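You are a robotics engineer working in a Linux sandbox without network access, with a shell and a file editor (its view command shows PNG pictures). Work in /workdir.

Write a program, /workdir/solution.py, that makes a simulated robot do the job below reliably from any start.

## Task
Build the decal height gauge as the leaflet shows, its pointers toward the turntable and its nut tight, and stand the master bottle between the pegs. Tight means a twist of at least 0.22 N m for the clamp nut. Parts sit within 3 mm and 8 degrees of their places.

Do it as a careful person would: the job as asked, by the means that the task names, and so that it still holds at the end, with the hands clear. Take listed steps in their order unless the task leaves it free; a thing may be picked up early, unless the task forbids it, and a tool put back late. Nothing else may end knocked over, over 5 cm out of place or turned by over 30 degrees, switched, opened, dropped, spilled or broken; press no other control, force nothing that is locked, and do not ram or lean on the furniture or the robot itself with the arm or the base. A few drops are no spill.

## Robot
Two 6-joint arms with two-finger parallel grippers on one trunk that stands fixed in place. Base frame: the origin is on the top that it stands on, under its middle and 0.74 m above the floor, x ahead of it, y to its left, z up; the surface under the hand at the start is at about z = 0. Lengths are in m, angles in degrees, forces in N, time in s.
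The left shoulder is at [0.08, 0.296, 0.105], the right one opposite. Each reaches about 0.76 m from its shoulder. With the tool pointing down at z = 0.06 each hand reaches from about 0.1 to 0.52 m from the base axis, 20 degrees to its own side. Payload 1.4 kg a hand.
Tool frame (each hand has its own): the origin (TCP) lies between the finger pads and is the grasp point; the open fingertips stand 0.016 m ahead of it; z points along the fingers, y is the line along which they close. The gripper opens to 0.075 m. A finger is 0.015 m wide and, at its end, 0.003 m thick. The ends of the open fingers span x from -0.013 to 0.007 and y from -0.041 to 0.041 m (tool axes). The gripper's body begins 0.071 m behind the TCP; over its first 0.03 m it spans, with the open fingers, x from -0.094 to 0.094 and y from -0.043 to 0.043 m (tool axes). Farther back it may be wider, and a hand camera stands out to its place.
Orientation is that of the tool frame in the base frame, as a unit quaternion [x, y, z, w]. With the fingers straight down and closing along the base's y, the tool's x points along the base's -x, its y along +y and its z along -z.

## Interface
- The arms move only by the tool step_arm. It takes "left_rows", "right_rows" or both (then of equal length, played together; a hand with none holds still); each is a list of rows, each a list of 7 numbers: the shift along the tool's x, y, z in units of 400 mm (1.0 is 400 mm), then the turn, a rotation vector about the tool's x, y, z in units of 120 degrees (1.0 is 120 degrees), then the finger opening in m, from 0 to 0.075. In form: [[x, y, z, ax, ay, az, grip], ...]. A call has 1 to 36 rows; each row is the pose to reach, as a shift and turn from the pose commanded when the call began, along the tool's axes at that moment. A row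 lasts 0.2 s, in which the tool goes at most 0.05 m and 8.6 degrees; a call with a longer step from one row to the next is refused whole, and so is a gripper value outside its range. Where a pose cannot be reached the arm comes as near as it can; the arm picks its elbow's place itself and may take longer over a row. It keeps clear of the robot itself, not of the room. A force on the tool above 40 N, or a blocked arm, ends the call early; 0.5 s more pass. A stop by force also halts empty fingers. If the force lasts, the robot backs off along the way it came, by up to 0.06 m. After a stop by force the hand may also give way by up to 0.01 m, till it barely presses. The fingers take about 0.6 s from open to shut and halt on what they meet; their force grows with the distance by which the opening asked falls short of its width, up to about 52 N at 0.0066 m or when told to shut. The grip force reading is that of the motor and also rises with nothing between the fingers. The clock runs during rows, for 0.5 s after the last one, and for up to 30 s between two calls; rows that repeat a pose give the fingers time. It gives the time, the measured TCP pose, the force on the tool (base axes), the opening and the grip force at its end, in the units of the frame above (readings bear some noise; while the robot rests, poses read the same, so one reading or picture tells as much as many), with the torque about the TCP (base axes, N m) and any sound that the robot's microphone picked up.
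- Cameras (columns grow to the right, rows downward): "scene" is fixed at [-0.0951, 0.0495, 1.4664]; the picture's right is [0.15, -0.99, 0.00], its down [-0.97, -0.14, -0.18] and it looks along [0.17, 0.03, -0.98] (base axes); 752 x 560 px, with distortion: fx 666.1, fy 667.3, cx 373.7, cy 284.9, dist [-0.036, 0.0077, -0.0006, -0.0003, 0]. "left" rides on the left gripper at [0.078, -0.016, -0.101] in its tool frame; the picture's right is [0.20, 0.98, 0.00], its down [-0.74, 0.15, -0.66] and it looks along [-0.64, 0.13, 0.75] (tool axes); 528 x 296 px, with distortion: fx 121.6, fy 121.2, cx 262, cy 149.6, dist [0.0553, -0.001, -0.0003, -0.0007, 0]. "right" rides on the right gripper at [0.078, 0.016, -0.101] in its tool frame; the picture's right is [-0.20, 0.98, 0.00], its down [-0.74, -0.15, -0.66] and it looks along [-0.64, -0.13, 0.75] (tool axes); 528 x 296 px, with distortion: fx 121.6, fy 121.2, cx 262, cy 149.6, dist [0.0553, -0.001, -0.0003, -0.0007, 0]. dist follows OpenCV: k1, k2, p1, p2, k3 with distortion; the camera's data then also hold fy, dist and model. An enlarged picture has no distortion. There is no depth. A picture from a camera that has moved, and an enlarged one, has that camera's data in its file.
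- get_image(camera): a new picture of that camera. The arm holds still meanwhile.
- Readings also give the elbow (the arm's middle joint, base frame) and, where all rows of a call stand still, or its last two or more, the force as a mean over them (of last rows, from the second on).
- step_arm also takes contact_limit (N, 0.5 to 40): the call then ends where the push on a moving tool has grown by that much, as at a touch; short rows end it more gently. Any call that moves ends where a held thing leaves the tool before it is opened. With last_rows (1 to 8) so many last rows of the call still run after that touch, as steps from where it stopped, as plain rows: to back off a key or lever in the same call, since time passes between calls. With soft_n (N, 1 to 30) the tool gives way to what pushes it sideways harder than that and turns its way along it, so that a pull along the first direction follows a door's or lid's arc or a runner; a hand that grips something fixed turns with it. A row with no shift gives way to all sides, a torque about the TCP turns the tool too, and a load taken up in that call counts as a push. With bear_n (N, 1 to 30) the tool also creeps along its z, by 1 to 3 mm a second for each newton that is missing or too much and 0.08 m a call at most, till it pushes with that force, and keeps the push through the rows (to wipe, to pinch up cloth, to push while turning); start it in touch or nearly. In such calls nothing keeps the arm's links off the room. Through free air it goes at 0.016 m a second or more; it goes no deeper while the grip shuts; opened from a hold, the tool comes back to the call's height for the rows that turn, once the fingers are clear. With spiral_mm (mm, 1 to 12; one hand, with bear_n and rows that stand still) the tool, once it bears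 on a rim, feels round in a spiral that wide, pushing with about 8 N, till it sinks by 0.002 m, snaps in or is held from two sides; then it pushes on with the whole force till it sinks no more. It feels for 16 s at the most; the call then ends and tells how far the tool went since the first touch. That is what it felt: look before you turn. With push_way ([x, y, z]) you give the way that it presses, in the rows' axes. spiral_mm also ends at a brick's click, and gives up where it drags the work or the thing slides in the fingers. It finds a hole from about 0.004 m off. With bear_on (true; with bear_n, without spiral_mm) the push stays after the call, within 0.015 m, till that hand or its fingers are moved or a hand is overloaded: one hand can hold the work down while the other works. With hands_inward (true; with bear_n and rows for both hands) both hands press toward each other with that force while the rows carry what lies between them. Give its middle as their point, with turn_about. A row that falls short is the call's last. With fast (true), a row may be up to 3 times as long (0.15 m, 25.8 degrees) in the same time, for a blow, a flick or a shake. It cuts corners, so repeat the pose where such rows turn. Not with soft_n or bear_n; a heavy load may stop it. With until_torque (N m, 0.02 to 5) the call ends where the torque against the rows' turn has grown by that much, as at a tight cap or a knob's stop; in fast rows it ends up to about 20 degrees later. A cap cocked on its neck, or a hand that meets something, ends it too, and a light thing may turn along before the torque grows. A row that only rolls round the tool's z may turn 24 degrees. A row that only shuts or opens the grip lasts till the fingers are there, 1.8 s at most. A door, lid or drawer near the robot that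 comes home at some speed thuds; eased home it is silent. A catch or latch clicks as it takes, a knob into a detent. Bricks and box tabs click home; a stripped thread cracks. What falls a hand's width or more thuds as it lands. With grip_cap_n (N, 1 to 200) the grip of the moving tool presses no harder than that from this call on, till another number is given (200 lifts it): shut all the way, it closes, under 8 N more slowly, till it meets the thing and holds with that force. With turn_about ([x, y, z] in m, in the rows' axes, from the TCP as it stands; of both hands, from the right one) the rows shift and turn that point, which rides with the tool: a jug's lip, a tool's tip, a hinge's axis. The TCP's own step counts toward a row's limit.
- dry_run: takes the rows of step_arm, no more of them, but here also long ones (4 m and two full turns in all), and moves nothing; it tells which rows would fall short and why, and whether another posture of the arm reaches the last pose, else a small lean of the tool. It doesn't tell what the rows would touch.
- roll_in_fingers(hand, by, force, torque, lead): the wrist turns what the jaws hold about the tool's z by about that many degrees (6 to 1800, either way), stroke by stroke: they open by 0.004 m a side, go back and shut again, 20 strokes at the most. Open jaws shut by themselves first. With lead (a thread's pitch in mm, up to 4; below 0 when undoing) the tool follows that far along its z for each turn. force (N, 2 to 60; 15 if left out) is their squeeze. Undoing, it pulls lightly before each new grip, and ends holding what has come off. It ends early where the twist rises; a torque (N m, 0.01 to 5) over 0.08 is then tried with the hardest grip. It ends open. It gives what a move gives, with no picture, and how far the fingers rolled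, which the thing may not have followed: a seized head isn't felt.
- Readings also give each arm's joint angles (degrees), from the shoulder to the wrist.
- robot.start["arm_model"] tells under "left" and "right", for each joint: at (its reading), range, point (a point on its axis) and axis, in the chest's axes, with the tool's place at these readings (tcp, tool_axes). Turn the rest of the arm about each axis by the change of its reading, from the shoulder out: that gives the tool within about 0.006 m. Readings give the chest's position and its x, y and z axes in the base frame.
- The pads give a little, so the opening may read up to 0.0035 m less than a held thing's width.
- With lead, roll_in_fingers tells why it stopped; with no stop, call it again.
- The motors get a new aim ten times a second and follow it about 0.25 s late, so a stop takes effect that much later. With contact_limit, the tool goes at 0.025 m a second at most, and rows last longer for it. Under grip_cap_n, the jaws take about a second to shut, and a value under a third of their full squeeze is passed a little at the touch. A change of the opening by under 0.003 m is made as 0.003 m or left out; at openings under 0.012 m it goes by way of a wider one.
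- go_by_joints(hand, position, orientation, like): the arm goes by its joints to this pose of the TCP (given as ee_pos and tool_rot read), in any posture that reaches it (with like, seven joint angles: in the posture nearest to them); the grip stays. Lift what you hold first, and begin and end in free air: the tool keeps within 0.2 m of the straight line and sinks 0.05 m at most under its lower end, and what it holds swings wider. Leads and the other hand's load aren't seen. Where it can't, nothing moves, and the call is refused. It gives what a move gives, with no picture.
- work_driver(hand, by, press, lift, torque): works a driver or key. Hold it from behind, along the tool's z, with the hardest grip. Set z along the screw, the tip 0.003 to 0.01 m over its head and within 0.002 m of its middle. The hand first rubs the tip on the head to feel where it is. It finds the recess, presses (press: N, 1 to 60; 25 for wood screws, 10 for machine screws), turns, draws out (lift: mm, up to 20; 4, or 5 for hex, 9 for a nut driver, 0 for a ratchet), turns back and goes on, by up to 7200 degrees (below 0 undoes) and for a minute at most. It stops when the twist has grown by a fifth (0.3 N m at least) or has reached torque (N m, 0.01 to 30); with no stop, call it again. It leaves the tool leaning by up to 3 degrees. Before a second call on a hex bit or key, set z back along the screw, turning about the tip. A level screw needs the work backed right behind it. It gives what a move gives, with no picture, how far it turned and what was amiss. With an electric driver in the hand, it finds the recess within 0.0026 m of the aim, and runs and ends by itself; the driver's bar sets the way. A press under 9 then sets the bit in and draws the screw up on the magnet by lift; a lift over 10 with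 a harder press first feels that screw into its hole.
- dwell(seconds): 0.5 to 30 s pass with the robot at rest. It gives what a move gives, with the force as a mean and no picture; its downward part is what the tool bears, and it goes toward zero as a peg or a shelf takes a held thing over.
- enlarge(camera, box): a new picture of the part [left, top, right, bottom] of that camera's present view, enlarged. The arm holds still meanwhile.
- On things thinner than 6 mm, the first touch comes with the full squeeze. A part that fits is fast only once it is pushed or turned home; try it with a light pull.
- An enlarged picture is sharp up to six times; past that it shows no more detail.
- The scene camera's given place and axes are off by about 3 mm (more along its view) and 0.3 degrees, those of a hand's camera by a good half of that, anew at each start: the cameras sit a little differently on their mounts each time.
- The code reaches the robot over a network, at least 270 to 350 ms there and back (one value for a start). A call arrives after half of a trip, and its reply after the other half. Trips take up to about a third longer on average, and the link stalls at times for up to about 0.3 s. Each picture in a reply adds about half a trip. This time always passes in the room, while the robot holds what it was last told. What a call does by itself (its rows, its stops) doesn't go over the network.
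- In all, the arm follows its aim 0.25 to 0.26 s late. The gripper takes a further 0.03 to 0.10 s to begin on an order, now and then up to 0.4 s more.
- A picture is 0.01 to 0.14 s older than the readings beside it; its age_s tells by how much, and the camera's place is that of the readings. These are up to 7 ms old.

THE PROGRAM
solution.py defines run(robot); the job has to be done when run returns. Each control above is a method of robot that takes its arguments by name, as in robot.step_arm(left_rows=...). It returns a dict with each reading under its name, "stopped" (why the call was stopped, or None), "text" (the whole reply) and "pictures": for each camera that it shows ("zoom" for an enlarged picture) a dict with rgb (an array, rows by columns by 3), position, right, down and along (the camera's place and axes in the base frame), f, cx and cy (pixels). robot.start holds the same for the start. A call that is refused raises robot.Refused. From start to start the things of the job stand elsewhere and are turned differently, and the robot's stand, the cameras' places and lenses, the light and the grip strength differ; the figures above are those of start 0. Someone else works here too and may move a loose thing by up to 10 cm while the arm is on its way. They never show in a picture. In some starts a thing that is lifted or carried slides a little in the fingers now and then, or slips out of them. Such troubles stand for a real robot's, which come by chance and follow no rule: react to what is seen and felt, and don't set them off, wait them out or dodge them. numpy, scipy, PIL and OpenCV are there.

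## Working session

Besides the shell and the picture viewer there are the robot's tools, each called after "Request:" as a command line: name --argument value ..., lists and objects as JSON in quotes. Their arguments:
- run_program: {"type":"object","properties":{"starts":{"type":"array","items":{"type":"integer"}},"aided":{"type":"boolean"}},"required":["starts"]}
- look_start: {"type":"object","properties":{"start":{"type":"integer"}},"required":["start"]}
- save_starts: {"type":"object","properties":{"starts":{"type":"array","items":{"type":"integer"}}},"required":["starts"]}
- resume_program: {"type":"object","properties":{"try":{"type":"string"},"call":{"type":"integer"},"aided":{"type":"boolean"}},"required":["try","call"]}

Start 0 reads:
time_s: 0.0
left_ee_pos: [0.3883, 0.2198, 0.132]
left_tool_rot: [0.004, 1.0, -0.004, -0.006]
left_force: [0.0, -0.2, 0.0]
left_ft_torque: [0.02, 0.02, -0.01]
left_finger_gap: 0.075
left_gripper_force: 0.1
left_joint angles: [11.9, 25.3, 0.0, 72.1, 83.2, 89.4, 11.5]
left_elbow: [0.19, 0.2729, 0.3439]
right_ee_pos: [0.3982, -0.295, 0.1218]
right_tool_rot: [0.004, 1.0, 0.005, -0.01]
right_force: [0.0, -0.2, 0.2]
right_ft_torque: [-0.01, 0.01, -0.01]
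right_finger_gap: 0.075
right_gripper_force: 0.1
right_joint angles: [0.4, 26.0, 0.0, 73.5, 81.7, 89.4, 0.8]
right_elbow: [0.196, -0.299, 0.3419]
chest position: [0.0001, 0.0001, 0.1049]
chest axes: [[1.0, 0.0, 0.0], [0.0, 1.0, 0.0], [0.0, 0.0, 1.0]]
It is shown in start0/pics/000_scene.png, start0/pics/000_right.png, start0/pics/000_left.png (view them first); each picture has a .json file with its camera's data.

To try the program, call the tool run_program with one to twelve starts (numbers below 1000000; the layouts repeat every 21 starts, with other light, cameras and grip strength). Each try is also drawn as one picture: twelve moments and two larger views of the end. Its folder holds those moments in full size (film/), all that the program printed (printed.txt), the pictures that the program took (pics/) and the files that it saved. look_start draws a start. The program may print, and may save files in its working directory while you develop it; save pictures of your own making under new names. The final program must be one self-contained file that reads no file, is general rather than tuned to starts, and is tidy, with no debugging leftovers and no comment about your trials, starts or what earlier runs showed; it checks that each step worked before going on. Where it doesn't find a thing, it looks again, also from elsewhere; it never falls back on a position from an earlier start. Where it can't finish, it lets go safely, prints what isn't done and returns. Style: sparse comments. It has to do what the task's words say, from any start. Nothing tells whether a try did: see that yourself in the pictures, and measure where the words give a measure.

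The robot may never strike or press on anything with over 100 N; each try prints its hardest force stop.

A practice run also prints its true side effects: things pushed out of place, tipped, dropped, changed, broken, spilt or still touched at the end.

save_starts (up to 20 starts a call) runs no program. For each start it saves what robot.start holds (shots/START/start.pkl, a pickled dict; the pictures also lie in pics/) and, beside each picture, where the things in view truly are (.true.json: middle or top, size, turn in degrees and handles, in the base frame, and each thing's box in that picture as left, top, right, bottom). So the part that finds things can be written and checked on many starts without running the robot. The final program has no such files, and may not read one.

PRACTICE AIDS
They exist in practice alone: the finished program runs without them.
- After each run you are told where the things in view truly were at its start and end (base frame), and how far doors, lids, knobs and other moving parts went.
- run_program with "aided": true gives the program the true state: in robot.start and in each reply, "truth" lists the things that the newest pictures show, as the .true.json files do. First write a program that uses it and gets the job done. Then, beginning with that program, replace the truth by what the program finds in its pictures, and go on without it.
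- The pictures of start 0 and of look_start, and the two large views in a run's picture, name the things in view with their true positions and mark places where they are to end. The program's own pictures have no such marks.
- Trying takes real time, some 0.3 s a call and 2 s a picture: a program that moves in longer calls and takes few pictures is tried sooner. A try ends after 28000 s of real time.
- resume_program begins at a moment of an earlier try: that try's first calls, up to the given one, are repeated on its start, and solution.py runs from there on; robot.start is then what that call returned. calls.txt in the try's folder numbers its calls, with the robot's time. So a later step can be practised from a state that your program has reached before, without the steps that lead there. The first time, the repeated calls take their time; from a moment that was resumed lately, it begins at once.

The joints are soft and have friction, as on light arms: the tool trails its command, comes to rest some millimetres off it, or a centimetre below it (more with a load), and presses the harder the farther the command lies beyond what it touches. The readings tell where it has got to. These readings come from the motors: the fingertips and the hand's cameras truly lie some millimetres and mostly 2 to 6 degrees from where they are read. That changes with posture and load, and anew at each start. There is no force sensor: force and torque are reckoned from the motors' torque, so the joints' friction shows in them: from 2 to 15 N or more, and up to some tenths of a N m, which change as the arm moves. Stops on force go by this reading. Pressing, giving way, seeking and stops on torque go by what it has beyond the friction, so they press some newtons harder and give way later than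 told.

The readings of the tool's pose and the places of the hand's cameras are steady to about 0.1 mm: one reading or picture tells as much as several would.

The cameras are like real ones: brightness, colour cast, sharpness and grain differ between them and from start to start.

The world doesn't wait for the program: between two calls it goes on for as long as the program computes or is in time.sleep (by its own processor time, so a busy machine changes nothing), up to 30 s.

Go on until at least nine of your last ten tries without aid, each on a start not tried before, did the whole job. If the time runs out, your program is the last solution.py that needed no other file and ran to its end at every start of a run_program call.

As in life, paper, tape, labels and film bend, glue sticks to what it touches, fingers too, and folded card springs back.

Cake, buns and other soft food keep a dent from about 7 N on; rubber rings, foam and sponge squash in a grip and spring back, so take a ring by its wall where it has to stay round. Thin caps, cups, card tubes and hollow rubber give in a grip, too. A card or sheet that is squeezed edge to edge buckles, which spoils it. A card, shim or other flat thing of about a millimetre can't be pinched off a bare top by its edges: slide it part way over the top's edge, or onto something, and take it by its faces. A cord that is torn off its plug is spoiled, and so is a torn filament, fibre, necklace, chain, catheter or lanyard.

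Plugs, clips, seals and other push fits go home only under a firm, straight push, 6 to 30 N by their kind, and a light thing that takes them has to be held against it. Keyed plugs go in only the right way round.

```bash
cd /workdir; ls -laR . | head -50; cat start0/pics/*.json; nproc; free -g; python3 -c "import cv2, numpy, scipy; print(cv2.__version__, numpy.__version__, scipy.__version__)"
```

```text
.:
total 16
drwxr-xr-x  4 agent agent 4096 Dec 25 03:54 .
drwxr-xr-x 22 root  root  4096 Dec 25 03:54 ..
drwxr-xr-x  2 agent agent 4096 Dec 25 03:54 pics
drwxr-xr-x  3 agent agent 4096 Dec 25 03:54 start0

./pics:
total 8
drwxr-xr-x 2 agent agent 4096 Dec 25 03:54 .
drwxr-xr-x 4 agent agent 4096 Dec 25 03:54 ..

./start0:
total 12
drwxr-xr-x 3 agent agent 4096 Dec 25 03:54 .
drwxr-xr-x 4 agent agent 4096 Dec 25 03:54 ..
drwxr-xr-x 2 agent agent 4096 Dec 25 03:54 pics

./start0/pics:
total 996
drwxr-xr-x 2 agent agent   4096 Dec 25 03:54 .
drwxr-xr-x 3 agent agent   4096 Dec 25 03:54 ..
-rw-r--r-- 1 agent agent    275 Jan  1  1970 000_left.json
-rw-r--r-- 1 agent agent 244685 Jan  1  1970 000_left.png
-rw-r--r-- 1 agent agent    278 Jan  1  1970 000_right.json
-rw-r--r-- 1 agent agent 178827 Jan  1  1970 000_right.png
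-rw-r--r-- 1 agent agent    277 Jan  1  1970 000_scene.json
-rw-r--r-- 1 agent agent 570098 Jan  1  1970 000_scene.png
{"position": [0.3117, 0.206, 0.2347], "right": [-0.1951, 0.9807, -0.0054], "down": [0.7477, 0.1523, 0.6463], "along": [0.6348, 0.122, -0.7631], "f": 121.6, "cx": 262.0, "cy": 149.6, "fy": 121.2, "dist": [0.0553, -0.001, -0.0003, -0.0007, 0], "model": "radial", "age_s": 0.05}{"position": [0.3225, -0.2797, 0.2244], "right": [0.2095, 0.9777, 0.0067], "down": [0.7511, -0.1653, 0.6391], "along": [0.6261, -0.1288, -0.769], "f": 121.6, "cx": 262.0, "cy": 149.6, "fy": 121.2, "dist": [0.0553, -0.001, -0.0003, -0.0007, 0], "model": "radial", "age_s": 0.045}{"position": [-0.0951, 0.0495, 1.4664], "right": [0.147, -0.9891, 0.0], "down": [-0.9737, -0.1447, -0.1759], "along": [0.1739, 0.0258, -0.9844], "f": 666.1, "cx": 373.7, "cy": 284.9, "fy": 667.3, "dist": [-0.036, 0.0077, -0.0006, -0.0003, 0], "model": "radial", "age_s": 0.044}2
               total        used        free      shared  buff/cache   available
Mem:               3           0           3           0           0           3
Swap:              0           0           0
4.12.0 2.3.5 1.16.1
```

View /workdir/start0/pics/000_scene.png

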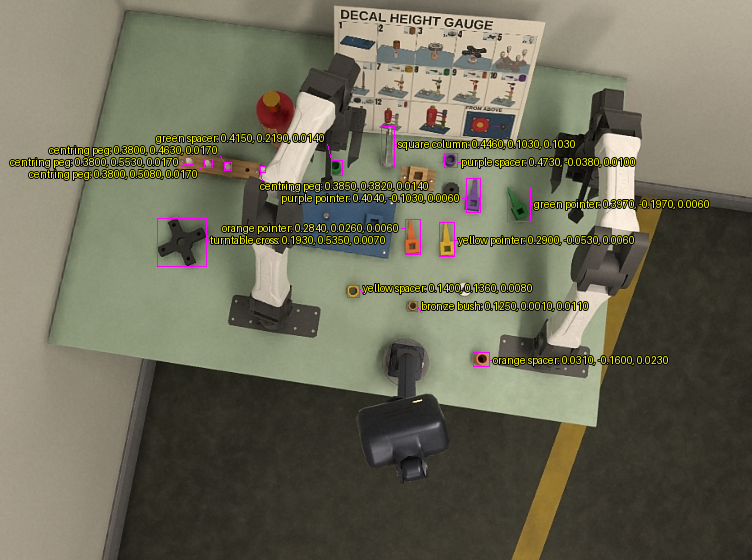

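View /workdir/start0/pics/000_left.png

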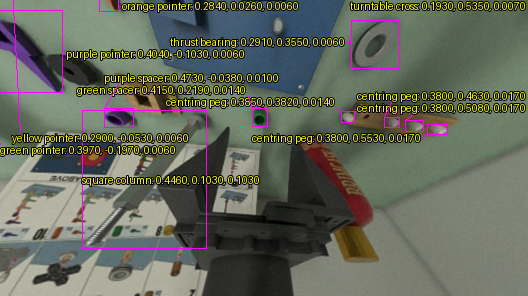

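View /workdir/start0/pics/000_right.png

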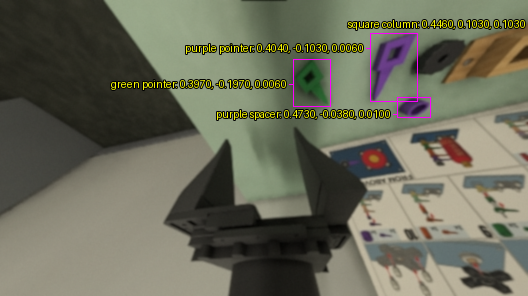

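Request:
save_starts --starts '[0,1,2,3,4,5,6,7,8,9,10,11,12,13,14,15,16,17,18,19]'

```text
shots/0: start.pkl, pics/000_scene.true.json, pics/000_right.true.json, pics/000_left.true.json
shots/1: start.pkl, pics/000_scene.true.json, pics/000_right.true.json, pics/000_left.true.json
shots/2: start.pkl, pics/000_scene.true.json, pics/000_right.true.json, pics/000_left.true.json
shots/3: start.pkl, pics/000_scene.true.json, pics/000_right.true.json, pics/000_left.true.json
shots/4: start.pkl, pics/000_scene.true.json, pics/000_right.true.json, pics/000_left.true.json
shots/5: start.pkl, pics/000_scene.true.json, pics/000_right.true.json, pics/000_left.true.json
shots/6: start.pkl, pics/000_scene.true.json, pics/000_right.true.json, pics/000_left.true.json
shots/7: start.pkl, pics/000_scene.true.json, pics/000_right.true.json, pics/000_left.true.json
shots/8: start.pkl, pics/000_scene.true.json, pics/000_right.true.json, pics/000_left.true.json
shots/9: start.pkl, pics/000_scene.true.json, pics/000_right.true.json, pics/000_left.true.json
shots/10: start.pkl, pics/000_scene.true.json, pics/000_right.true.json, pics/000_left.true.json
shots/11: start.pkl, pics/000_scene.true.json, pics/000_right.true.json, pics/000_left.true.json
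shots/12: start.pkl, pics/000_scene.true.json, pics/000_right.true.json, pics/000_left.true.json
shots/13: start.pkl, pics/000_scene.true.json, pics/000_right.true.json, pics/000_left.true.json
shots/14: start.pkl, pics/000_scene.true.json, pics/000_right.true.json, pics/000_left.true.json
start 15: the simulator could not run this start; take another
shots/16: start.pkl, pics/000_scene.true.json, pics/000_right.true.json, pics/000_left.true.json
start 17: the simulator could not run this start; take another
shots/18: start.pkl, pics/000_scene.true.json, pics/000_right.true.json, pics/000_left.true.json
shots/19: start.pkl, pics/000_scene.true.json, pics/000_right.true.json, pics/000_left.true.json
```

```bash
cd /workdir; cat > solution.py <<'EOF'
import pickle
def run(robot):
    print(robot.start.keys())
    print(robot.start['text'])
    print(robot.start['arm_model'])
    r = robot.enlarge(camera='scene', box=[320,0,560,150])
    print(r['text'])
    print({k:(v if k!='rgb' else v.shape) for k,v in r['pictures']['zoom'].items()})
    r = robot.enlarge(camera='scene', box=[330,0,440,82])
    r = robot.enlarge(camera='scene', box=[435,10,550,92])
    r = robot.enlarge(camera='scene', box=[330,60,440,142])
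    r = robot.enlarge(camera='scene', box=[425,65,535,147])
    print(robot.start.get('truth'))
EOF
```

```text
(no output)
```

Request:
run_program --starts '[0]' --aided true

```text
start 0: the program ran to its end; ended at 3 s after 5 calls; force stops 0; side effects: none; picture: runs/002_start0/film.png
truly, at the start (base frame, m): bronze bush middle [0.125, 0.001, 0.011], turned -69.0 degrees; thrust bearing middle [0.291, 0.355, 0.006], turned -179.0 degrees; turntable cross middle [0.193, 0.535, 0.007], turned -11.0 degrees; centring peg middle [0.38, 0.553, 0.017], turned -90.0 degrees; centring peg middle [0.38, 0.508, 0.017], turned -90.0 degrees; centring peg middle [0.38, 0.463, 0.017], turned -90.0 degrees; centring peg middle [0.385, 0.382, 0.014], turned 50.0 degrees; square column middle [0.446, 0.103, 0.103], turned -75.0 degrees; yellow spacer middle [0.14, 0.136, 0.008], turned -124.0 degrees; yellow pointer middle [0.29, -0.053, 0.006], turned -169.0 degrees; green spacer middle [0.415, 0.219, 0.014], turned -153.0 degrees; green pointer middle [0.397, -0.197, 0.006], turned -147.0 degrees; orange spacer middle [0.031, -0.16, 0.023], turned 29.0 degrees; orange pointer middle [0.284, 0.026, 0.006], turned -168.0 degrees; purple spacer middle [0.473, -0.038, 0.01], turned 8.0 degrees; purple pointer middle [0.404, -0.103, 0.006], turned -180.0 degrees
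truly, at the end (base frame, m): bronze bush middle [0.125, 0.001, 0.011], turned -69.0 degrees; thrust bearing middle [0.291, 0.355, 0.006], turned -179.0 degrees; turntable cross middle [0.193, 0.535, 0.007], turned -11.0 degrees; centring peg middle [0.38, 0.553, 0.017], turned -90.0 degrees; centring peg middle [0.38, 0.508, 0.017], turned -90.0 degrees; centring peg middle [0.38, 0.463, 0.017], turned -90.0 degrees; centring peg middle [0.385, 0.382, 0.014], turned 50.0 degrees; square column middle [0.446, 0.103, 0.103], turned -75.0 degrees; yellow spacer middle [0.14, 0.136, 0.008], turned -124.0 degrees; yellow pointer middle [0.29, -0.053, 0.006], turned -169.0 degrees; green spacer middle [0.415, 0.219, 0.014], turned -153.0 degrees; green pointer middle [0.397, -0.197, 0.006], turned -147.0 degrees; orange spacer middle [0.031, -0.16, 0.023], turned 29.0 degrees; orange pointer middle [0.284, 0.026, 0.006], turned -168.0 degrees; purple spacer middle [0.473, -0.038, 0.01], turned 8.0 degrees; purple pointer middle [0.404, -0.103, 0.006], turned -180.0 degrees
array([ 0.147 , -0.9891,  0.    ]), 'down': array([-0.9737, -0.1447, -0.1759]), 'along': array([ 0.1739,  0.0258, -0.9844]), 'f': 2069.9, 'cx': 167.7, 'cy': 899.0, 'age_s': 0.034, 'rgb': (561, 752, 3)}
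[{'name': 'bronze bush', 'centre': [0.125, 0.001, 0.011], 'size': [0.02, 0.02, 0.022], 'yaw': -69.0, 'tilt': 0, 'foot_top_z': [0.0, 0.022]}, {'name': 'thrust bearing', 'centre': [0.291, 0.355, 0.006], 'size': [0.044, 0.044, 0.011], 'yaw': -179.0, 'tilt': 0, 'foot_top_z': [0.0, 0.011]}, {'name': 'turntable cross', 'centre': [0.193, 0.535, 0.007], 'size': [0.093, 0.093, 0.014], 'yaw': -11.0, 'tilt': 0, 'foot_top_z': [0.0, 0.014]}, {'name': 'centring peg', 'centre': [0.38, 0.553, 0.017], 'size': [0.014, 0.014, 0.027], 'yaw': -90.0, 'tilt': 0, 'foot_top_z': [0.003, 0.03]}, {'name': 'centring peg', 'centre': [0.38, 0.508, 0.017], 'size': [0.014, 0.014, 0.027], 'yaw': -90.0, 'tilt': 0, 'foot_top_z': [0.003, 0.03]}, {'name': 'centring peg', 'centre': [0.38, 0.463, 0.017], 'size': [0.014, 0.014, 0.027], 'yaw': -90.0, 'tilt': 0, 'foot_top_z': [0.003, 0.03]}, {'name': 'centring peg', 'centre': [0.385, 0.382, 0.014], 'size': [0.014, 0.014, 0.027], 'yaw': 50.0, 'tilt': 0, 'foot_top_z': [0.0, 0.027]}, {'name': 'square column', 'centre': [0.446, 0.103, 0.103], 'size': [0.03, 0.03, 0.206], 'yaw': -75.0, 'tilt': 0, 'foot_top_z': [0.0, 0.206]}, {'name': 'yellow spacer', 'centre': [0.14, 0.136, 0.008], 'size': [0.026, 0.026, 0.016], 'yaw': -124.0, 'tilt': 0, 'foot_top_z': [0.0, 0.016]}, {'name': 'yellow pointer', 'centre': [0.29, -0.053, 0.006], 'size': [0.079, 0.03, 0.012], 'yaw': -169.0, 'tilt': 0, 'foot_top_z': [0.0, 0.012]}, {'name': 'green spacer', 'centre': [0.415, 0.219, 0.014], 'size': [0.026, 0.026, 0.028], 'yaw': -153.0, 'tilt': 0, 'foot_top_z': [0.0, 0.028]}, {'name': 'green pointer', 'centre': [0.397, -0.197, 0.006], 'size': [0.079, 0.03, 0.012], 'yaw': -147.0, 'tilt': 0, 'foot_top_z': [0.0, 0.012]}, {'name': 'orange spacer', 'centre': [0.031, -0.16, 0.023], 'size': [0.026, 0.026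, 0.046], 'yaw': 29.0, 'tilt': 0, 'foot_top_z': [0.0, 0.046]}, {'name': 'orange pointer', 'centre': [0.284, 0.026, 0.006], 'size': [0.079, 0.03, 0.012], 'yaw': -168.0, 'tilt': 0, 'foot_top_z': [0.0, 0.012]}, {'name': 'purple spacer', 'centre': [0.473, -0.038, 0.01], 'size': [0.026, 0.026, 0.02], 'yaw': 8.0, 'tilt': 0, 'foot_top_z': [0.0, 0.02]}, {'name': 'purple pointer', 'centre': [0.404, -0.103, 0.006], 'size': [0.079, 0.03, 0.012], 'yaw': -180.0, 'tilt': 0, 'foot_top_z': [0.0, 0.012]}]
```

```bash
cd /workdir; ls -R runs | head -40; head -c 5000 runs/002_start0/printed.txt; cat shots/0/pics/000_scene.true.json | head -c 1500
```

```text
runs:
002_start0

runs/002_start0:
calls.txt
film
film.png
pics
printed.txt
solution.py

runs/002_start0/film:
00_0s.png
01_0s.png
02_0s.png
03_0s.png
04_0s.png
05_0s.png
06_3s.png
07_3s.png
08_3s.png
09_3s.png
10_3s.png
11_3s.png

runs/002_start0/pics:
000_left.json
000_left.png
000_right.json
000_right.png
000_scene.json
000_scene.png
001_zoom.json
001_zoom.png
002_zoom.json
002_zoom.png
003_zoom.json
003_zoom.png
004_zoom.json
004_zoom.png
dict_keys(['stopped', 'text', 'time_s', 'left_ee_pos', 'left_tool_rot', 'left_force', 'left_ft_torque', 'left_finger_gap', 'left_gripper_force', 'left_joint angles', 'left_elbow', 'right_ee_pos', 'right_tool_rot', 'right_force', 'right_ft_torque', 'right_finger_gap', 'right_gripper_force', 'right_joint angles', 'right_elbow', 'chest position', 'chest axes', 'truth', 'pictures', 'arm_model'])
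time_s: 0.0
left_ee_pos: [0.3883, 0.2198, 0.132]
left_tool_rot: [0.004, 1.0, -0.004, -0.006]
left_force: [0.0, -0.2, 0.0]
left_ft_torque: [0.02, 0.02, -0.01]
left_finger_gap: 0.075
left_gripper_force: 0.1
left_joint angles: [11.9, 25.3, 0.0, 72.1, 83.2, 89.4, 11.5]
left_elbow: [0.19, 0.2729, 0.3439]
right_ee_pos: [0.3982, -0.295, 0.1218]
right_tool_rot: [0.004, 1.0, 0.005, -0.01]
right_force: [0.0, -0.2, 0.2]
right_ft_torque: [-0.01, 0.01, -0.01]
right_finger_gap: 0.075
right_gripper_force: 0.1
right_joint angles: [0.4, 26.0, 0.0, 73.5, 81.7, 89.4, 0.8]
right_elbow: [0.196, -0.299, 0.3419]
chest position: [0.0001, 0.0001, 0.1049]
chest axes: [[1.0, 0.0, 0.0], [0.0, 1.0, 0.0], [0.0, 0.0, 1.0]]
{'left': {'at': [11.95, 25.26, 0.0, 72.12, 83.2, 89.4, 11.47], 'range': [[-148.0, 173.0], [-88.0, 118.0], [0.0, 0.0], [2.0, 175.0], [-88.0, 88.0], [2.0, 178.0], [-118.0, 118.0]], 'point': [[0.06, 0.3, -0.0409], [0.0796, 0.2958, 0.0], [0.0796, 0.2958, 0.0], [0.1898, 0.2725, 0.2388], [0.435, 0.2206, 0.2668], [0.473, 0.2126, 0.1924], [0.4339, 0.2205, 0.1575]], 'axis': [[0.0, 0.0, -1.0], [0.2071, 0.9783, 0.0], [0.0, 0.0, 0.0], [0.2071, 0.9783, 0.0], [0.2071, 0.9783, 0.0], [0.9783, -0.207, -0.0102], [0.0121, 0.0082, 0.9999]], 'slides': [False, False, False, False, False, False, False], 'tcp': [0.3883, 0.2198, 0.027], 'tool_axes': [[-0.9999, 0.0084, 0.012], [0.0083, 0.9999, -0.0083], [-0.0121, -0.0082, -0.9999]]}, 'right': {'at': [0.43, 26.0, 0.0, 73.52, 81.68, 89.35, 0.81], 'range': [[-148.0, 173.0], [-88.0, 118.0], [0.0, 0.0], [2.0, 175.0], [-88.0, 88.0], [2.0, 178.0], [-118.0, 118.0]], 'point': [[0.06, -0.3, -0.0409], [0.08, -0.2998, 0.0], [0.08, -0.2998, 0.0], [0.1957, -0.299, 0.2373], [0.4473, -0.2971, 0.256], [0.4852, -0.2968, 0.1812], [0.445, -0.2967, 0.1467]], 'axis': [[0.0, 0.0,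 1.0], [-0.0074, 1.0, 0.0], [0.0, 0.0, 0.0], [-0.0074, 1.0, 0.0], [-0.0074, 1.0, 0.0], [-0.9998, -0.0074, 0.0209], [-0.021, 0.0112, -0.9997]], 'slides': [False, False, False, False, False, False, False], 'tcp': [0.3982, -0.295, 0.0167], 'tool_axes': [[-0.9998, 0.0068, 0.021], [0.007, 0.9999, 0.011], [-0.021, 0.0112, -0.9997]]}}
3.11 times; it has an f, cx and cy of its own
{'position': array([-0.0951,  0.0495,  1.4664]), 'right': array([ 0.147 , -0.9891,  0.    ]), 'down': array([-0.9737, -0.1447, -0.1759]), 'along': array([ 0.1739,  0.0258, -0.9844]), 'f': 2069.9, 'cx': 167.7, 'cy': 899.0, 'age_s': 0.034, 'rgb': (561, 752, 3)}
[{'name': 'bronze bush', 'centre': [0.125, 0.001, 0.011], 'size': [0.02, 0.02, 0.022], 'yaw': -69.0, 'tilt': 0, 'foot_top_z': [0.0, 0.022]}, {'name': 'thrust bearing', 'centre': [0.291, 0.355, 0.006], 'size': [0.044, 0.044, 0.011], 'yaw': -179.0, 'tilt': 0, 'foot_top_z': [0.0, 0.011]}, {'name': 'turntable cross', 'centre': [0.193, 0.535, 0.007], 'size': [0.093, 0.093, 0.014], 'yaw': -11.0, 'tilt': 0, 'foot_top_z': [0.0, 0.014]}, {'name': 'centring peg', 'centre': [0.38, 0.553, 0.017], 'size': [0.014, 0.014, 0.027], 'yaw': -90.0, 'tilt': 0, 'foot_top_z': [0.003, 0.03]}, {'name': 'centring peg', 'centre': [0.38, 0.508, 0.017], 'size': [0.014, 0.014, 0.027], 'yaw': -90.0, 'tilt': 0, 'foot_top_z': [0.003, 0.03]}, {'name': 'centring peg', 'centre': [0.38, 0.463, 0.017], 'size': [0.014, 0.014, 0.027], 'yaw': -90.0, 'tilt': 0, 'foot_top_z': [0.003, 0.03]}, {'name': 'centring peg', 'centre': [0.385, 0.382, 0.014], 'size': [0.014, 0.014, 0.027], 'yaw': 50.0, 'tilt': 0, 'foot_top_z': [0.0, 0.027]}, {'name': 'square column', 'centre': [0.446, 0.103, 0.103], 'size': [0.03, 0.03, 0.206], 'yaw': -75.0, 'tilt': 0, 'foot_top_z': [0.0, 0.206]}, {'name': 'yellow spacer',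 'centre': [0.14, 0.136, 0.008], 'size': [0.026, 0.026, 0.016], 'yaw': -124.0, 'tilt': 0, 'foot_top_z': [0.0, 0.016]}, {'name': 'yellow pointer', 'centre': [0.29, -0.053, 0.006], 'size': [0.079, 0.03, 0.012], 'yaw': -169.0, 'tilt': 0, 'foot_top_z': [0.0, 0.012]}, {'name': 'green spacer', 'centre': [0.415, 0.219, 0.014], 'size': [0.026, 0.026, 0.028], 'yaw': -153.0, 'tilt': 0, 'foot_top_z': [0.0, 0.028]}, {'name': 'green pointer', 'centre': [0.397, -0.197, 0.006], 'size': [0.079, 0.03, 0.012], 'yaw': -147.0, 'tilt': 0, 'foot_top_z': [0.0, 0.012]}, {'name': 'orange spacer', 'centre': [0.031, -0.16, 0.023], 'size': [0.026, 0.026, 0.046], 'yaw': 29.0, 'tilt': 0, 'foot_top_z': [0.0, 0.046]}, {'name': 'orange pointer', 'centre': [0.284, 0.026, 0.006], 'size': [0.079, 0.03, 0.012], 'yaw': -168.0, 'tilt': 0, 'foot_top_z': [0.0, 0.012]}, {'name': 'purple spacer', 'centre': [0.473, -0.038, 0.01], 'size': [0.026, 0.026, 0.02], 'yaw': 8.0, 'tilt': 0, 'foot_top_z': [0.0, 0.02]}, {'name': 'purple {"time_s": 0.0, "things": [{"name": "bronze bush", "centre": [0.125, 0.001, 0.011], "size": [0.02, 0.02, 0.022], "yaw": -69.0, "tilt": 0, "foot_top_z": [0.0, 0.022], "box": [407, 301, 417, 311]}, {"name": "thrust bearing", "centre": [0.291, 0.355, 0.006], "size": [0.044, 0.044, 0.011], "yaw": -179.0, "tilt": 0, "foot_top_z": [0.0, 0.011]}, {"name": "turntable cross", "centre": [0.193, 0.535, 0.007], "size": [0.093, 0.093, 0.014], "yaw": -11.0, "tilt": 0, "foot_top_z": [0.0, 0.014], "box": [157, 218, 206, 266]}, {"name": "centring peg", "centre": [0.38, 0.553, 0.017], "size": [0.014, 0.014, 0.027], "yaw": -90.0, "tilt": 0, "foot_top_z": [0.003, 0.03], "box": [185, 157, 193, 164]}, {"name": "centring peg", "centre": [0.38, 0.508, 0.017], "size": [0.014, 0.014, 0.027], "yaw": -90.0, "tilt": 0, "foot_top_z":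 [0.003, 0.03], "box": [204, 159, 212, 167]}, {"name": "centring peg", "centre": [0.38, 0.463, 0.017], "size": [0.014, 0.014, 0.027], "yaw": -90.0, "tilt": 0, "foot_top_z": [0.003, 0.03], "box": [224, 162, 231, 170]}, {"name": "centring peg", "centre": [0.385, 0.382, 0.014], "size": [0.014, 0.014, 0.027], "yaw": 50.0, "tilt": 0, "foot_top_z": [0.0, 0.027], "box": [260, 166, 265, 172]}, {"name": "square column", "centre": [0.446, 0.103, 0.103], "size": [0.03, 0.03, 0.206], "yaw": -75.0, "tilt": 0, "foot_top_z": [0.0, 0.206], "box": [381, 126, 394, 167]}, {"name": "yellow spacer", "centre": [0.14, 0.136, 0.008], "size": [0.026, 0.026, 0.016], "yaw": -124.0, "tilt": 0, "foot_top_
```

View /workdir/runs/002_start0/pics/001_zoom.png

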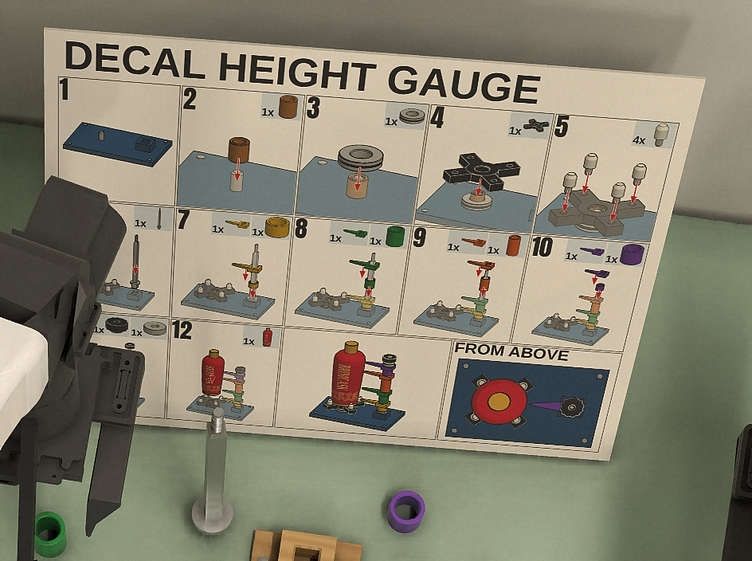

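View /workdir/runs/002_start0/pics/002_zoom.png

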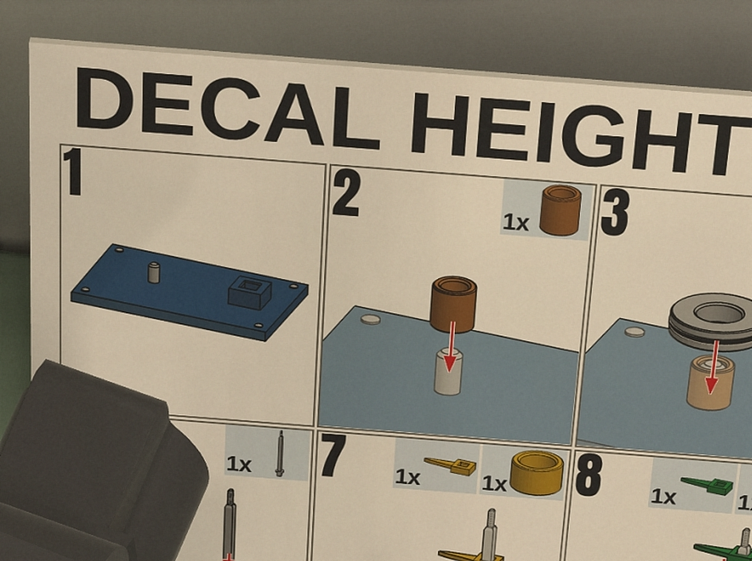

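View /workdir/runs/002_start0/pics/003_zoom.png

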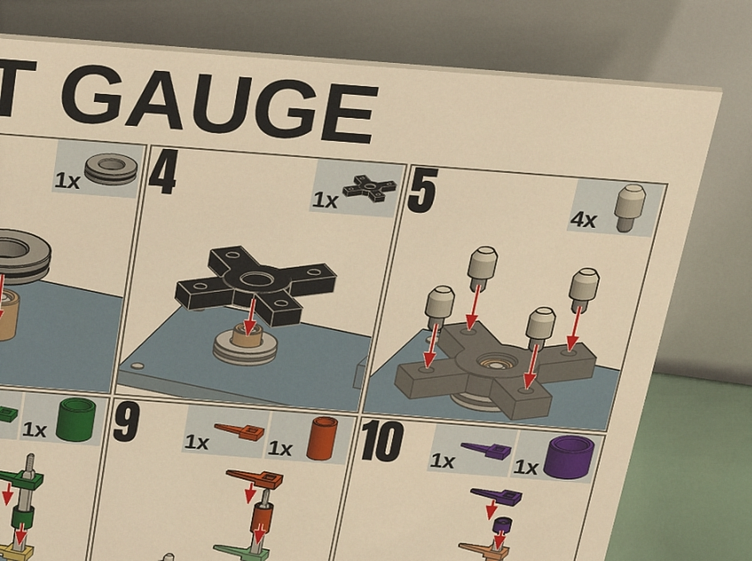

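View /workdir/runs/002_start0/pics/005_zoom.png

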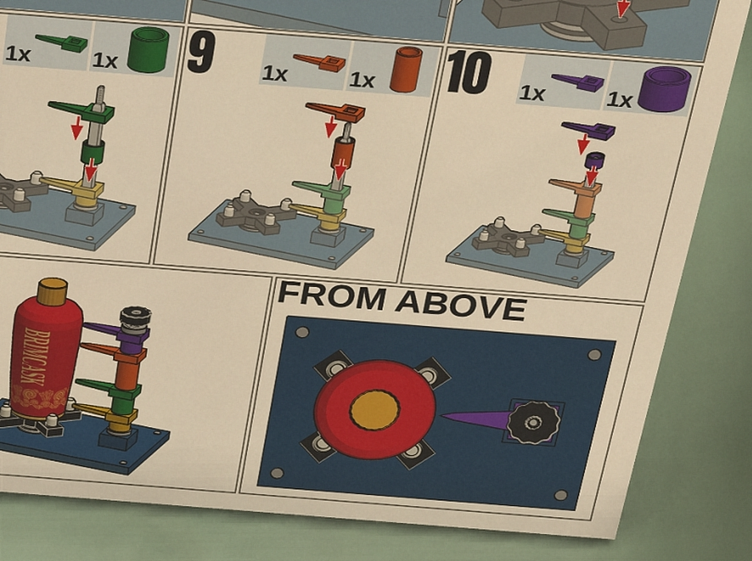

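```bash
cd /workdir; cat > /tmp/a.py <<'EOF'
import json,glob,pickle
import numpy as np, cv2
ims=[]
for s in range(20):
    try: d=pickle.load(open(f'shots/{s}/start.pkl','rb'))
    except: continue
    im=d['pictures']['scene']['rgb'][...,::-1].copy()
    cv2.putText(im,str(s),(10,40),0,1.3,(0,255,255),2)
    ims.append(im)
    print(s, np.round(d['pictures']['scene']['position'],2), d['pictures']['scene']['f'], d['pictures']['left']['f'], d['pictures']['left']['rgb'].shape, d['left_ee_pos'], d['right_ee_pos'], d['arm_model']['left']['point'][0])
for k in range(3):
    g=np.vstack([np.hstack([i[:460] for i in ims[6*k+2*j:6*k+2*j+2]]) for j in range(3)])
    cv2.imwrite(f'/tmp/g{k}.png',g)
names={}
for f in glob.glob('shots/*/pics/000_scene.true.json'):
    for t in json.load(open(f))['things']:
        names.setdefault(t['name'],set()).add(tuple(t['size']))
print(names)
print(json.load(open(f)).keys())
EOF
python3 /tmp/a.py
```

```text
0 [-0.1   0.05  1.47] 666.1 121.6 (296, 528, 3) [0.3883, 0.2198, 0.132] [0.3982, -0.295, 0.1218] [0.06, 0.3, -0.0409]
1 [-0.28  0.19  1.4 ] 722.7 121.6 (296, 528, 3) [0.3978, 0.2947, 0.1146] [0.3976, -0.2942, 0.1219] [0.06, 0.3, -0.0409]
2 [0.24 0.55 1.46] 722.7 121.6 (296, 528, 3) [0.3978, 0.294, 0.1112] [0.3102, -0.2942, 0.1825] [0.06, 0.3, -0.0409]
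3 [0.22 0.34 1.1 ] 603.5 121.6 (296, 528, 3) [0.3058, 0.2945, 0.1156] [0.3085, -0.2947, 0.1777] [0.06, 0.3, -0.0409]
4 [0.14 0.46 1.48] 722.7 121.6 (296, 528, 3) [0.3984, 0.295, 0.1447] [0.3106, -0.2954, 0.1824] [0.06, 0.3, -0.0409]
5 [ 0.31 -0.25  1.08] 530.3 121.6 (296, 528, 3) [0.389, 0.2239, 0.1296] [0.398, -0.2937, 0.1231] [0.06, 0.3, -0.0409]
6 [0.03 0.51 1.47] 722.7 121.6 (296, 528, 3) [0.3981, 0.2942, 0.1226] [0.3098, -0.2961, 0.1301] [0.06, 0.3, -0.0409]
7 [ 0.05 -0.2   1.11] 569.0 121.6 (296, 528, 3) [0.3984, 0.2945, 0.1163] [0.3979, -0.2948, 0.122] [0.06, 0.3, -0.0409]
8 [-0.19 -0.41  0.97] 680.1 121.6 (296, 528, 3) [0.3991, 0.2999, 0.1246] [0.3982, -0.2939, 0.1177] [0.06, 0.3, -0.0409]
9 [-0.03  0.1   1.13] 549.9 121.6 (296, 528, 3) [0.3061, 0.2948, 0.116] [0.3974, -0.2951, 0.1221] [0.06, 0.3, -0.0409]
10 [-0.1   0.46  1.41] 722.7 121.6 (296, 528, 3) [0.3973, 0.294, 0.1176] [0.3096, -0.2945, 0.2931] [0.06, 0.3, -0.0409]
11 [-0.55 -0.86  0.37] 600.4 121.6 (296, 528, 3) [0.3976, 0.294, 0.1174] [0.398, -0.2946, 0.1243] [0.06, 0.3, -0.0409]
12 [0.   0.14 1.13] 543.1 121.6 (296, 528, 3) [0.3973, 0.2949, 0.1144] [0.3975, -0.2945, 0.122] [0.06, 0.3, -0.0409]
13 [-0.09  0.05  1.45] 722.7 121.6 (296, 528, 3) [0.2, 0.6199, 0.1278] [0.3987, -0.2949, 0.122] [0.06, 0.3, -0.0409]
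14 [0.01 0.38 1.21] 605.8 121.6 (296, 528, 3) [0.16, 0.5429, 0.1278] [0.3977, -0.2948, 0.1221] [0.06, 0.3, -0.0409]
16 [-0.09 -0.28  1.45] 722.7 121.6 (296, 528, 3) [0.3979, 0.2953, 0.1133] [0.3986, -0.2954, 0.1221] [0.06, 0.3, -0.0409]
18 [-0.22 -0.46  1.4 ] 722.7 121.6 (296, 528, 3) [0.3024, 0.2425, 0.1794] [0.3976, -0.2945, 0.1306] [0.06, 0.3, -0.0409]
19 [-0.21 -0.74  0.71] 631.8 121.6 (296, 528, 3) [0.3987, 0.2946, 0.1276] [0.3991, -0.2955, 0.1263] [0.06, 0.3, -0.0409]
{'bronze bush': {(0.02, 0.02, 0.022)}, 'thrust bearing': {(0.044, 0.044, 0.011)}, 'turntable cross': {(0.093, 0.093, 0.014)}, 'centring peg': {(0.014, 0.014, 0.027)}, 'square column': {(0.03, 0.03, 0.206)}, 'yellow spacer': {(0.026, 0.026, 0.016)}, 'yellow pointer': {(0.079, 0.03, 0.012)}, 'green spacer': {(0.026, 0.026, 0.028)}, 'green pointer': {(0.079, 0.03, 0.012)}, 'orange spacer': {(0.026, 0.026, 0.046)}, 'orange pointer': {(0.079, 0.03, 0.012)}, 'purple spacer': {(0.026, 0.026, 0.02)}, 'purple pointer': {(0.079, 0.03, 0.012)}, 'thick washer': {(0.03, 0.03, 0.009)}}
dict_keys(['time_s', 'things'])
```

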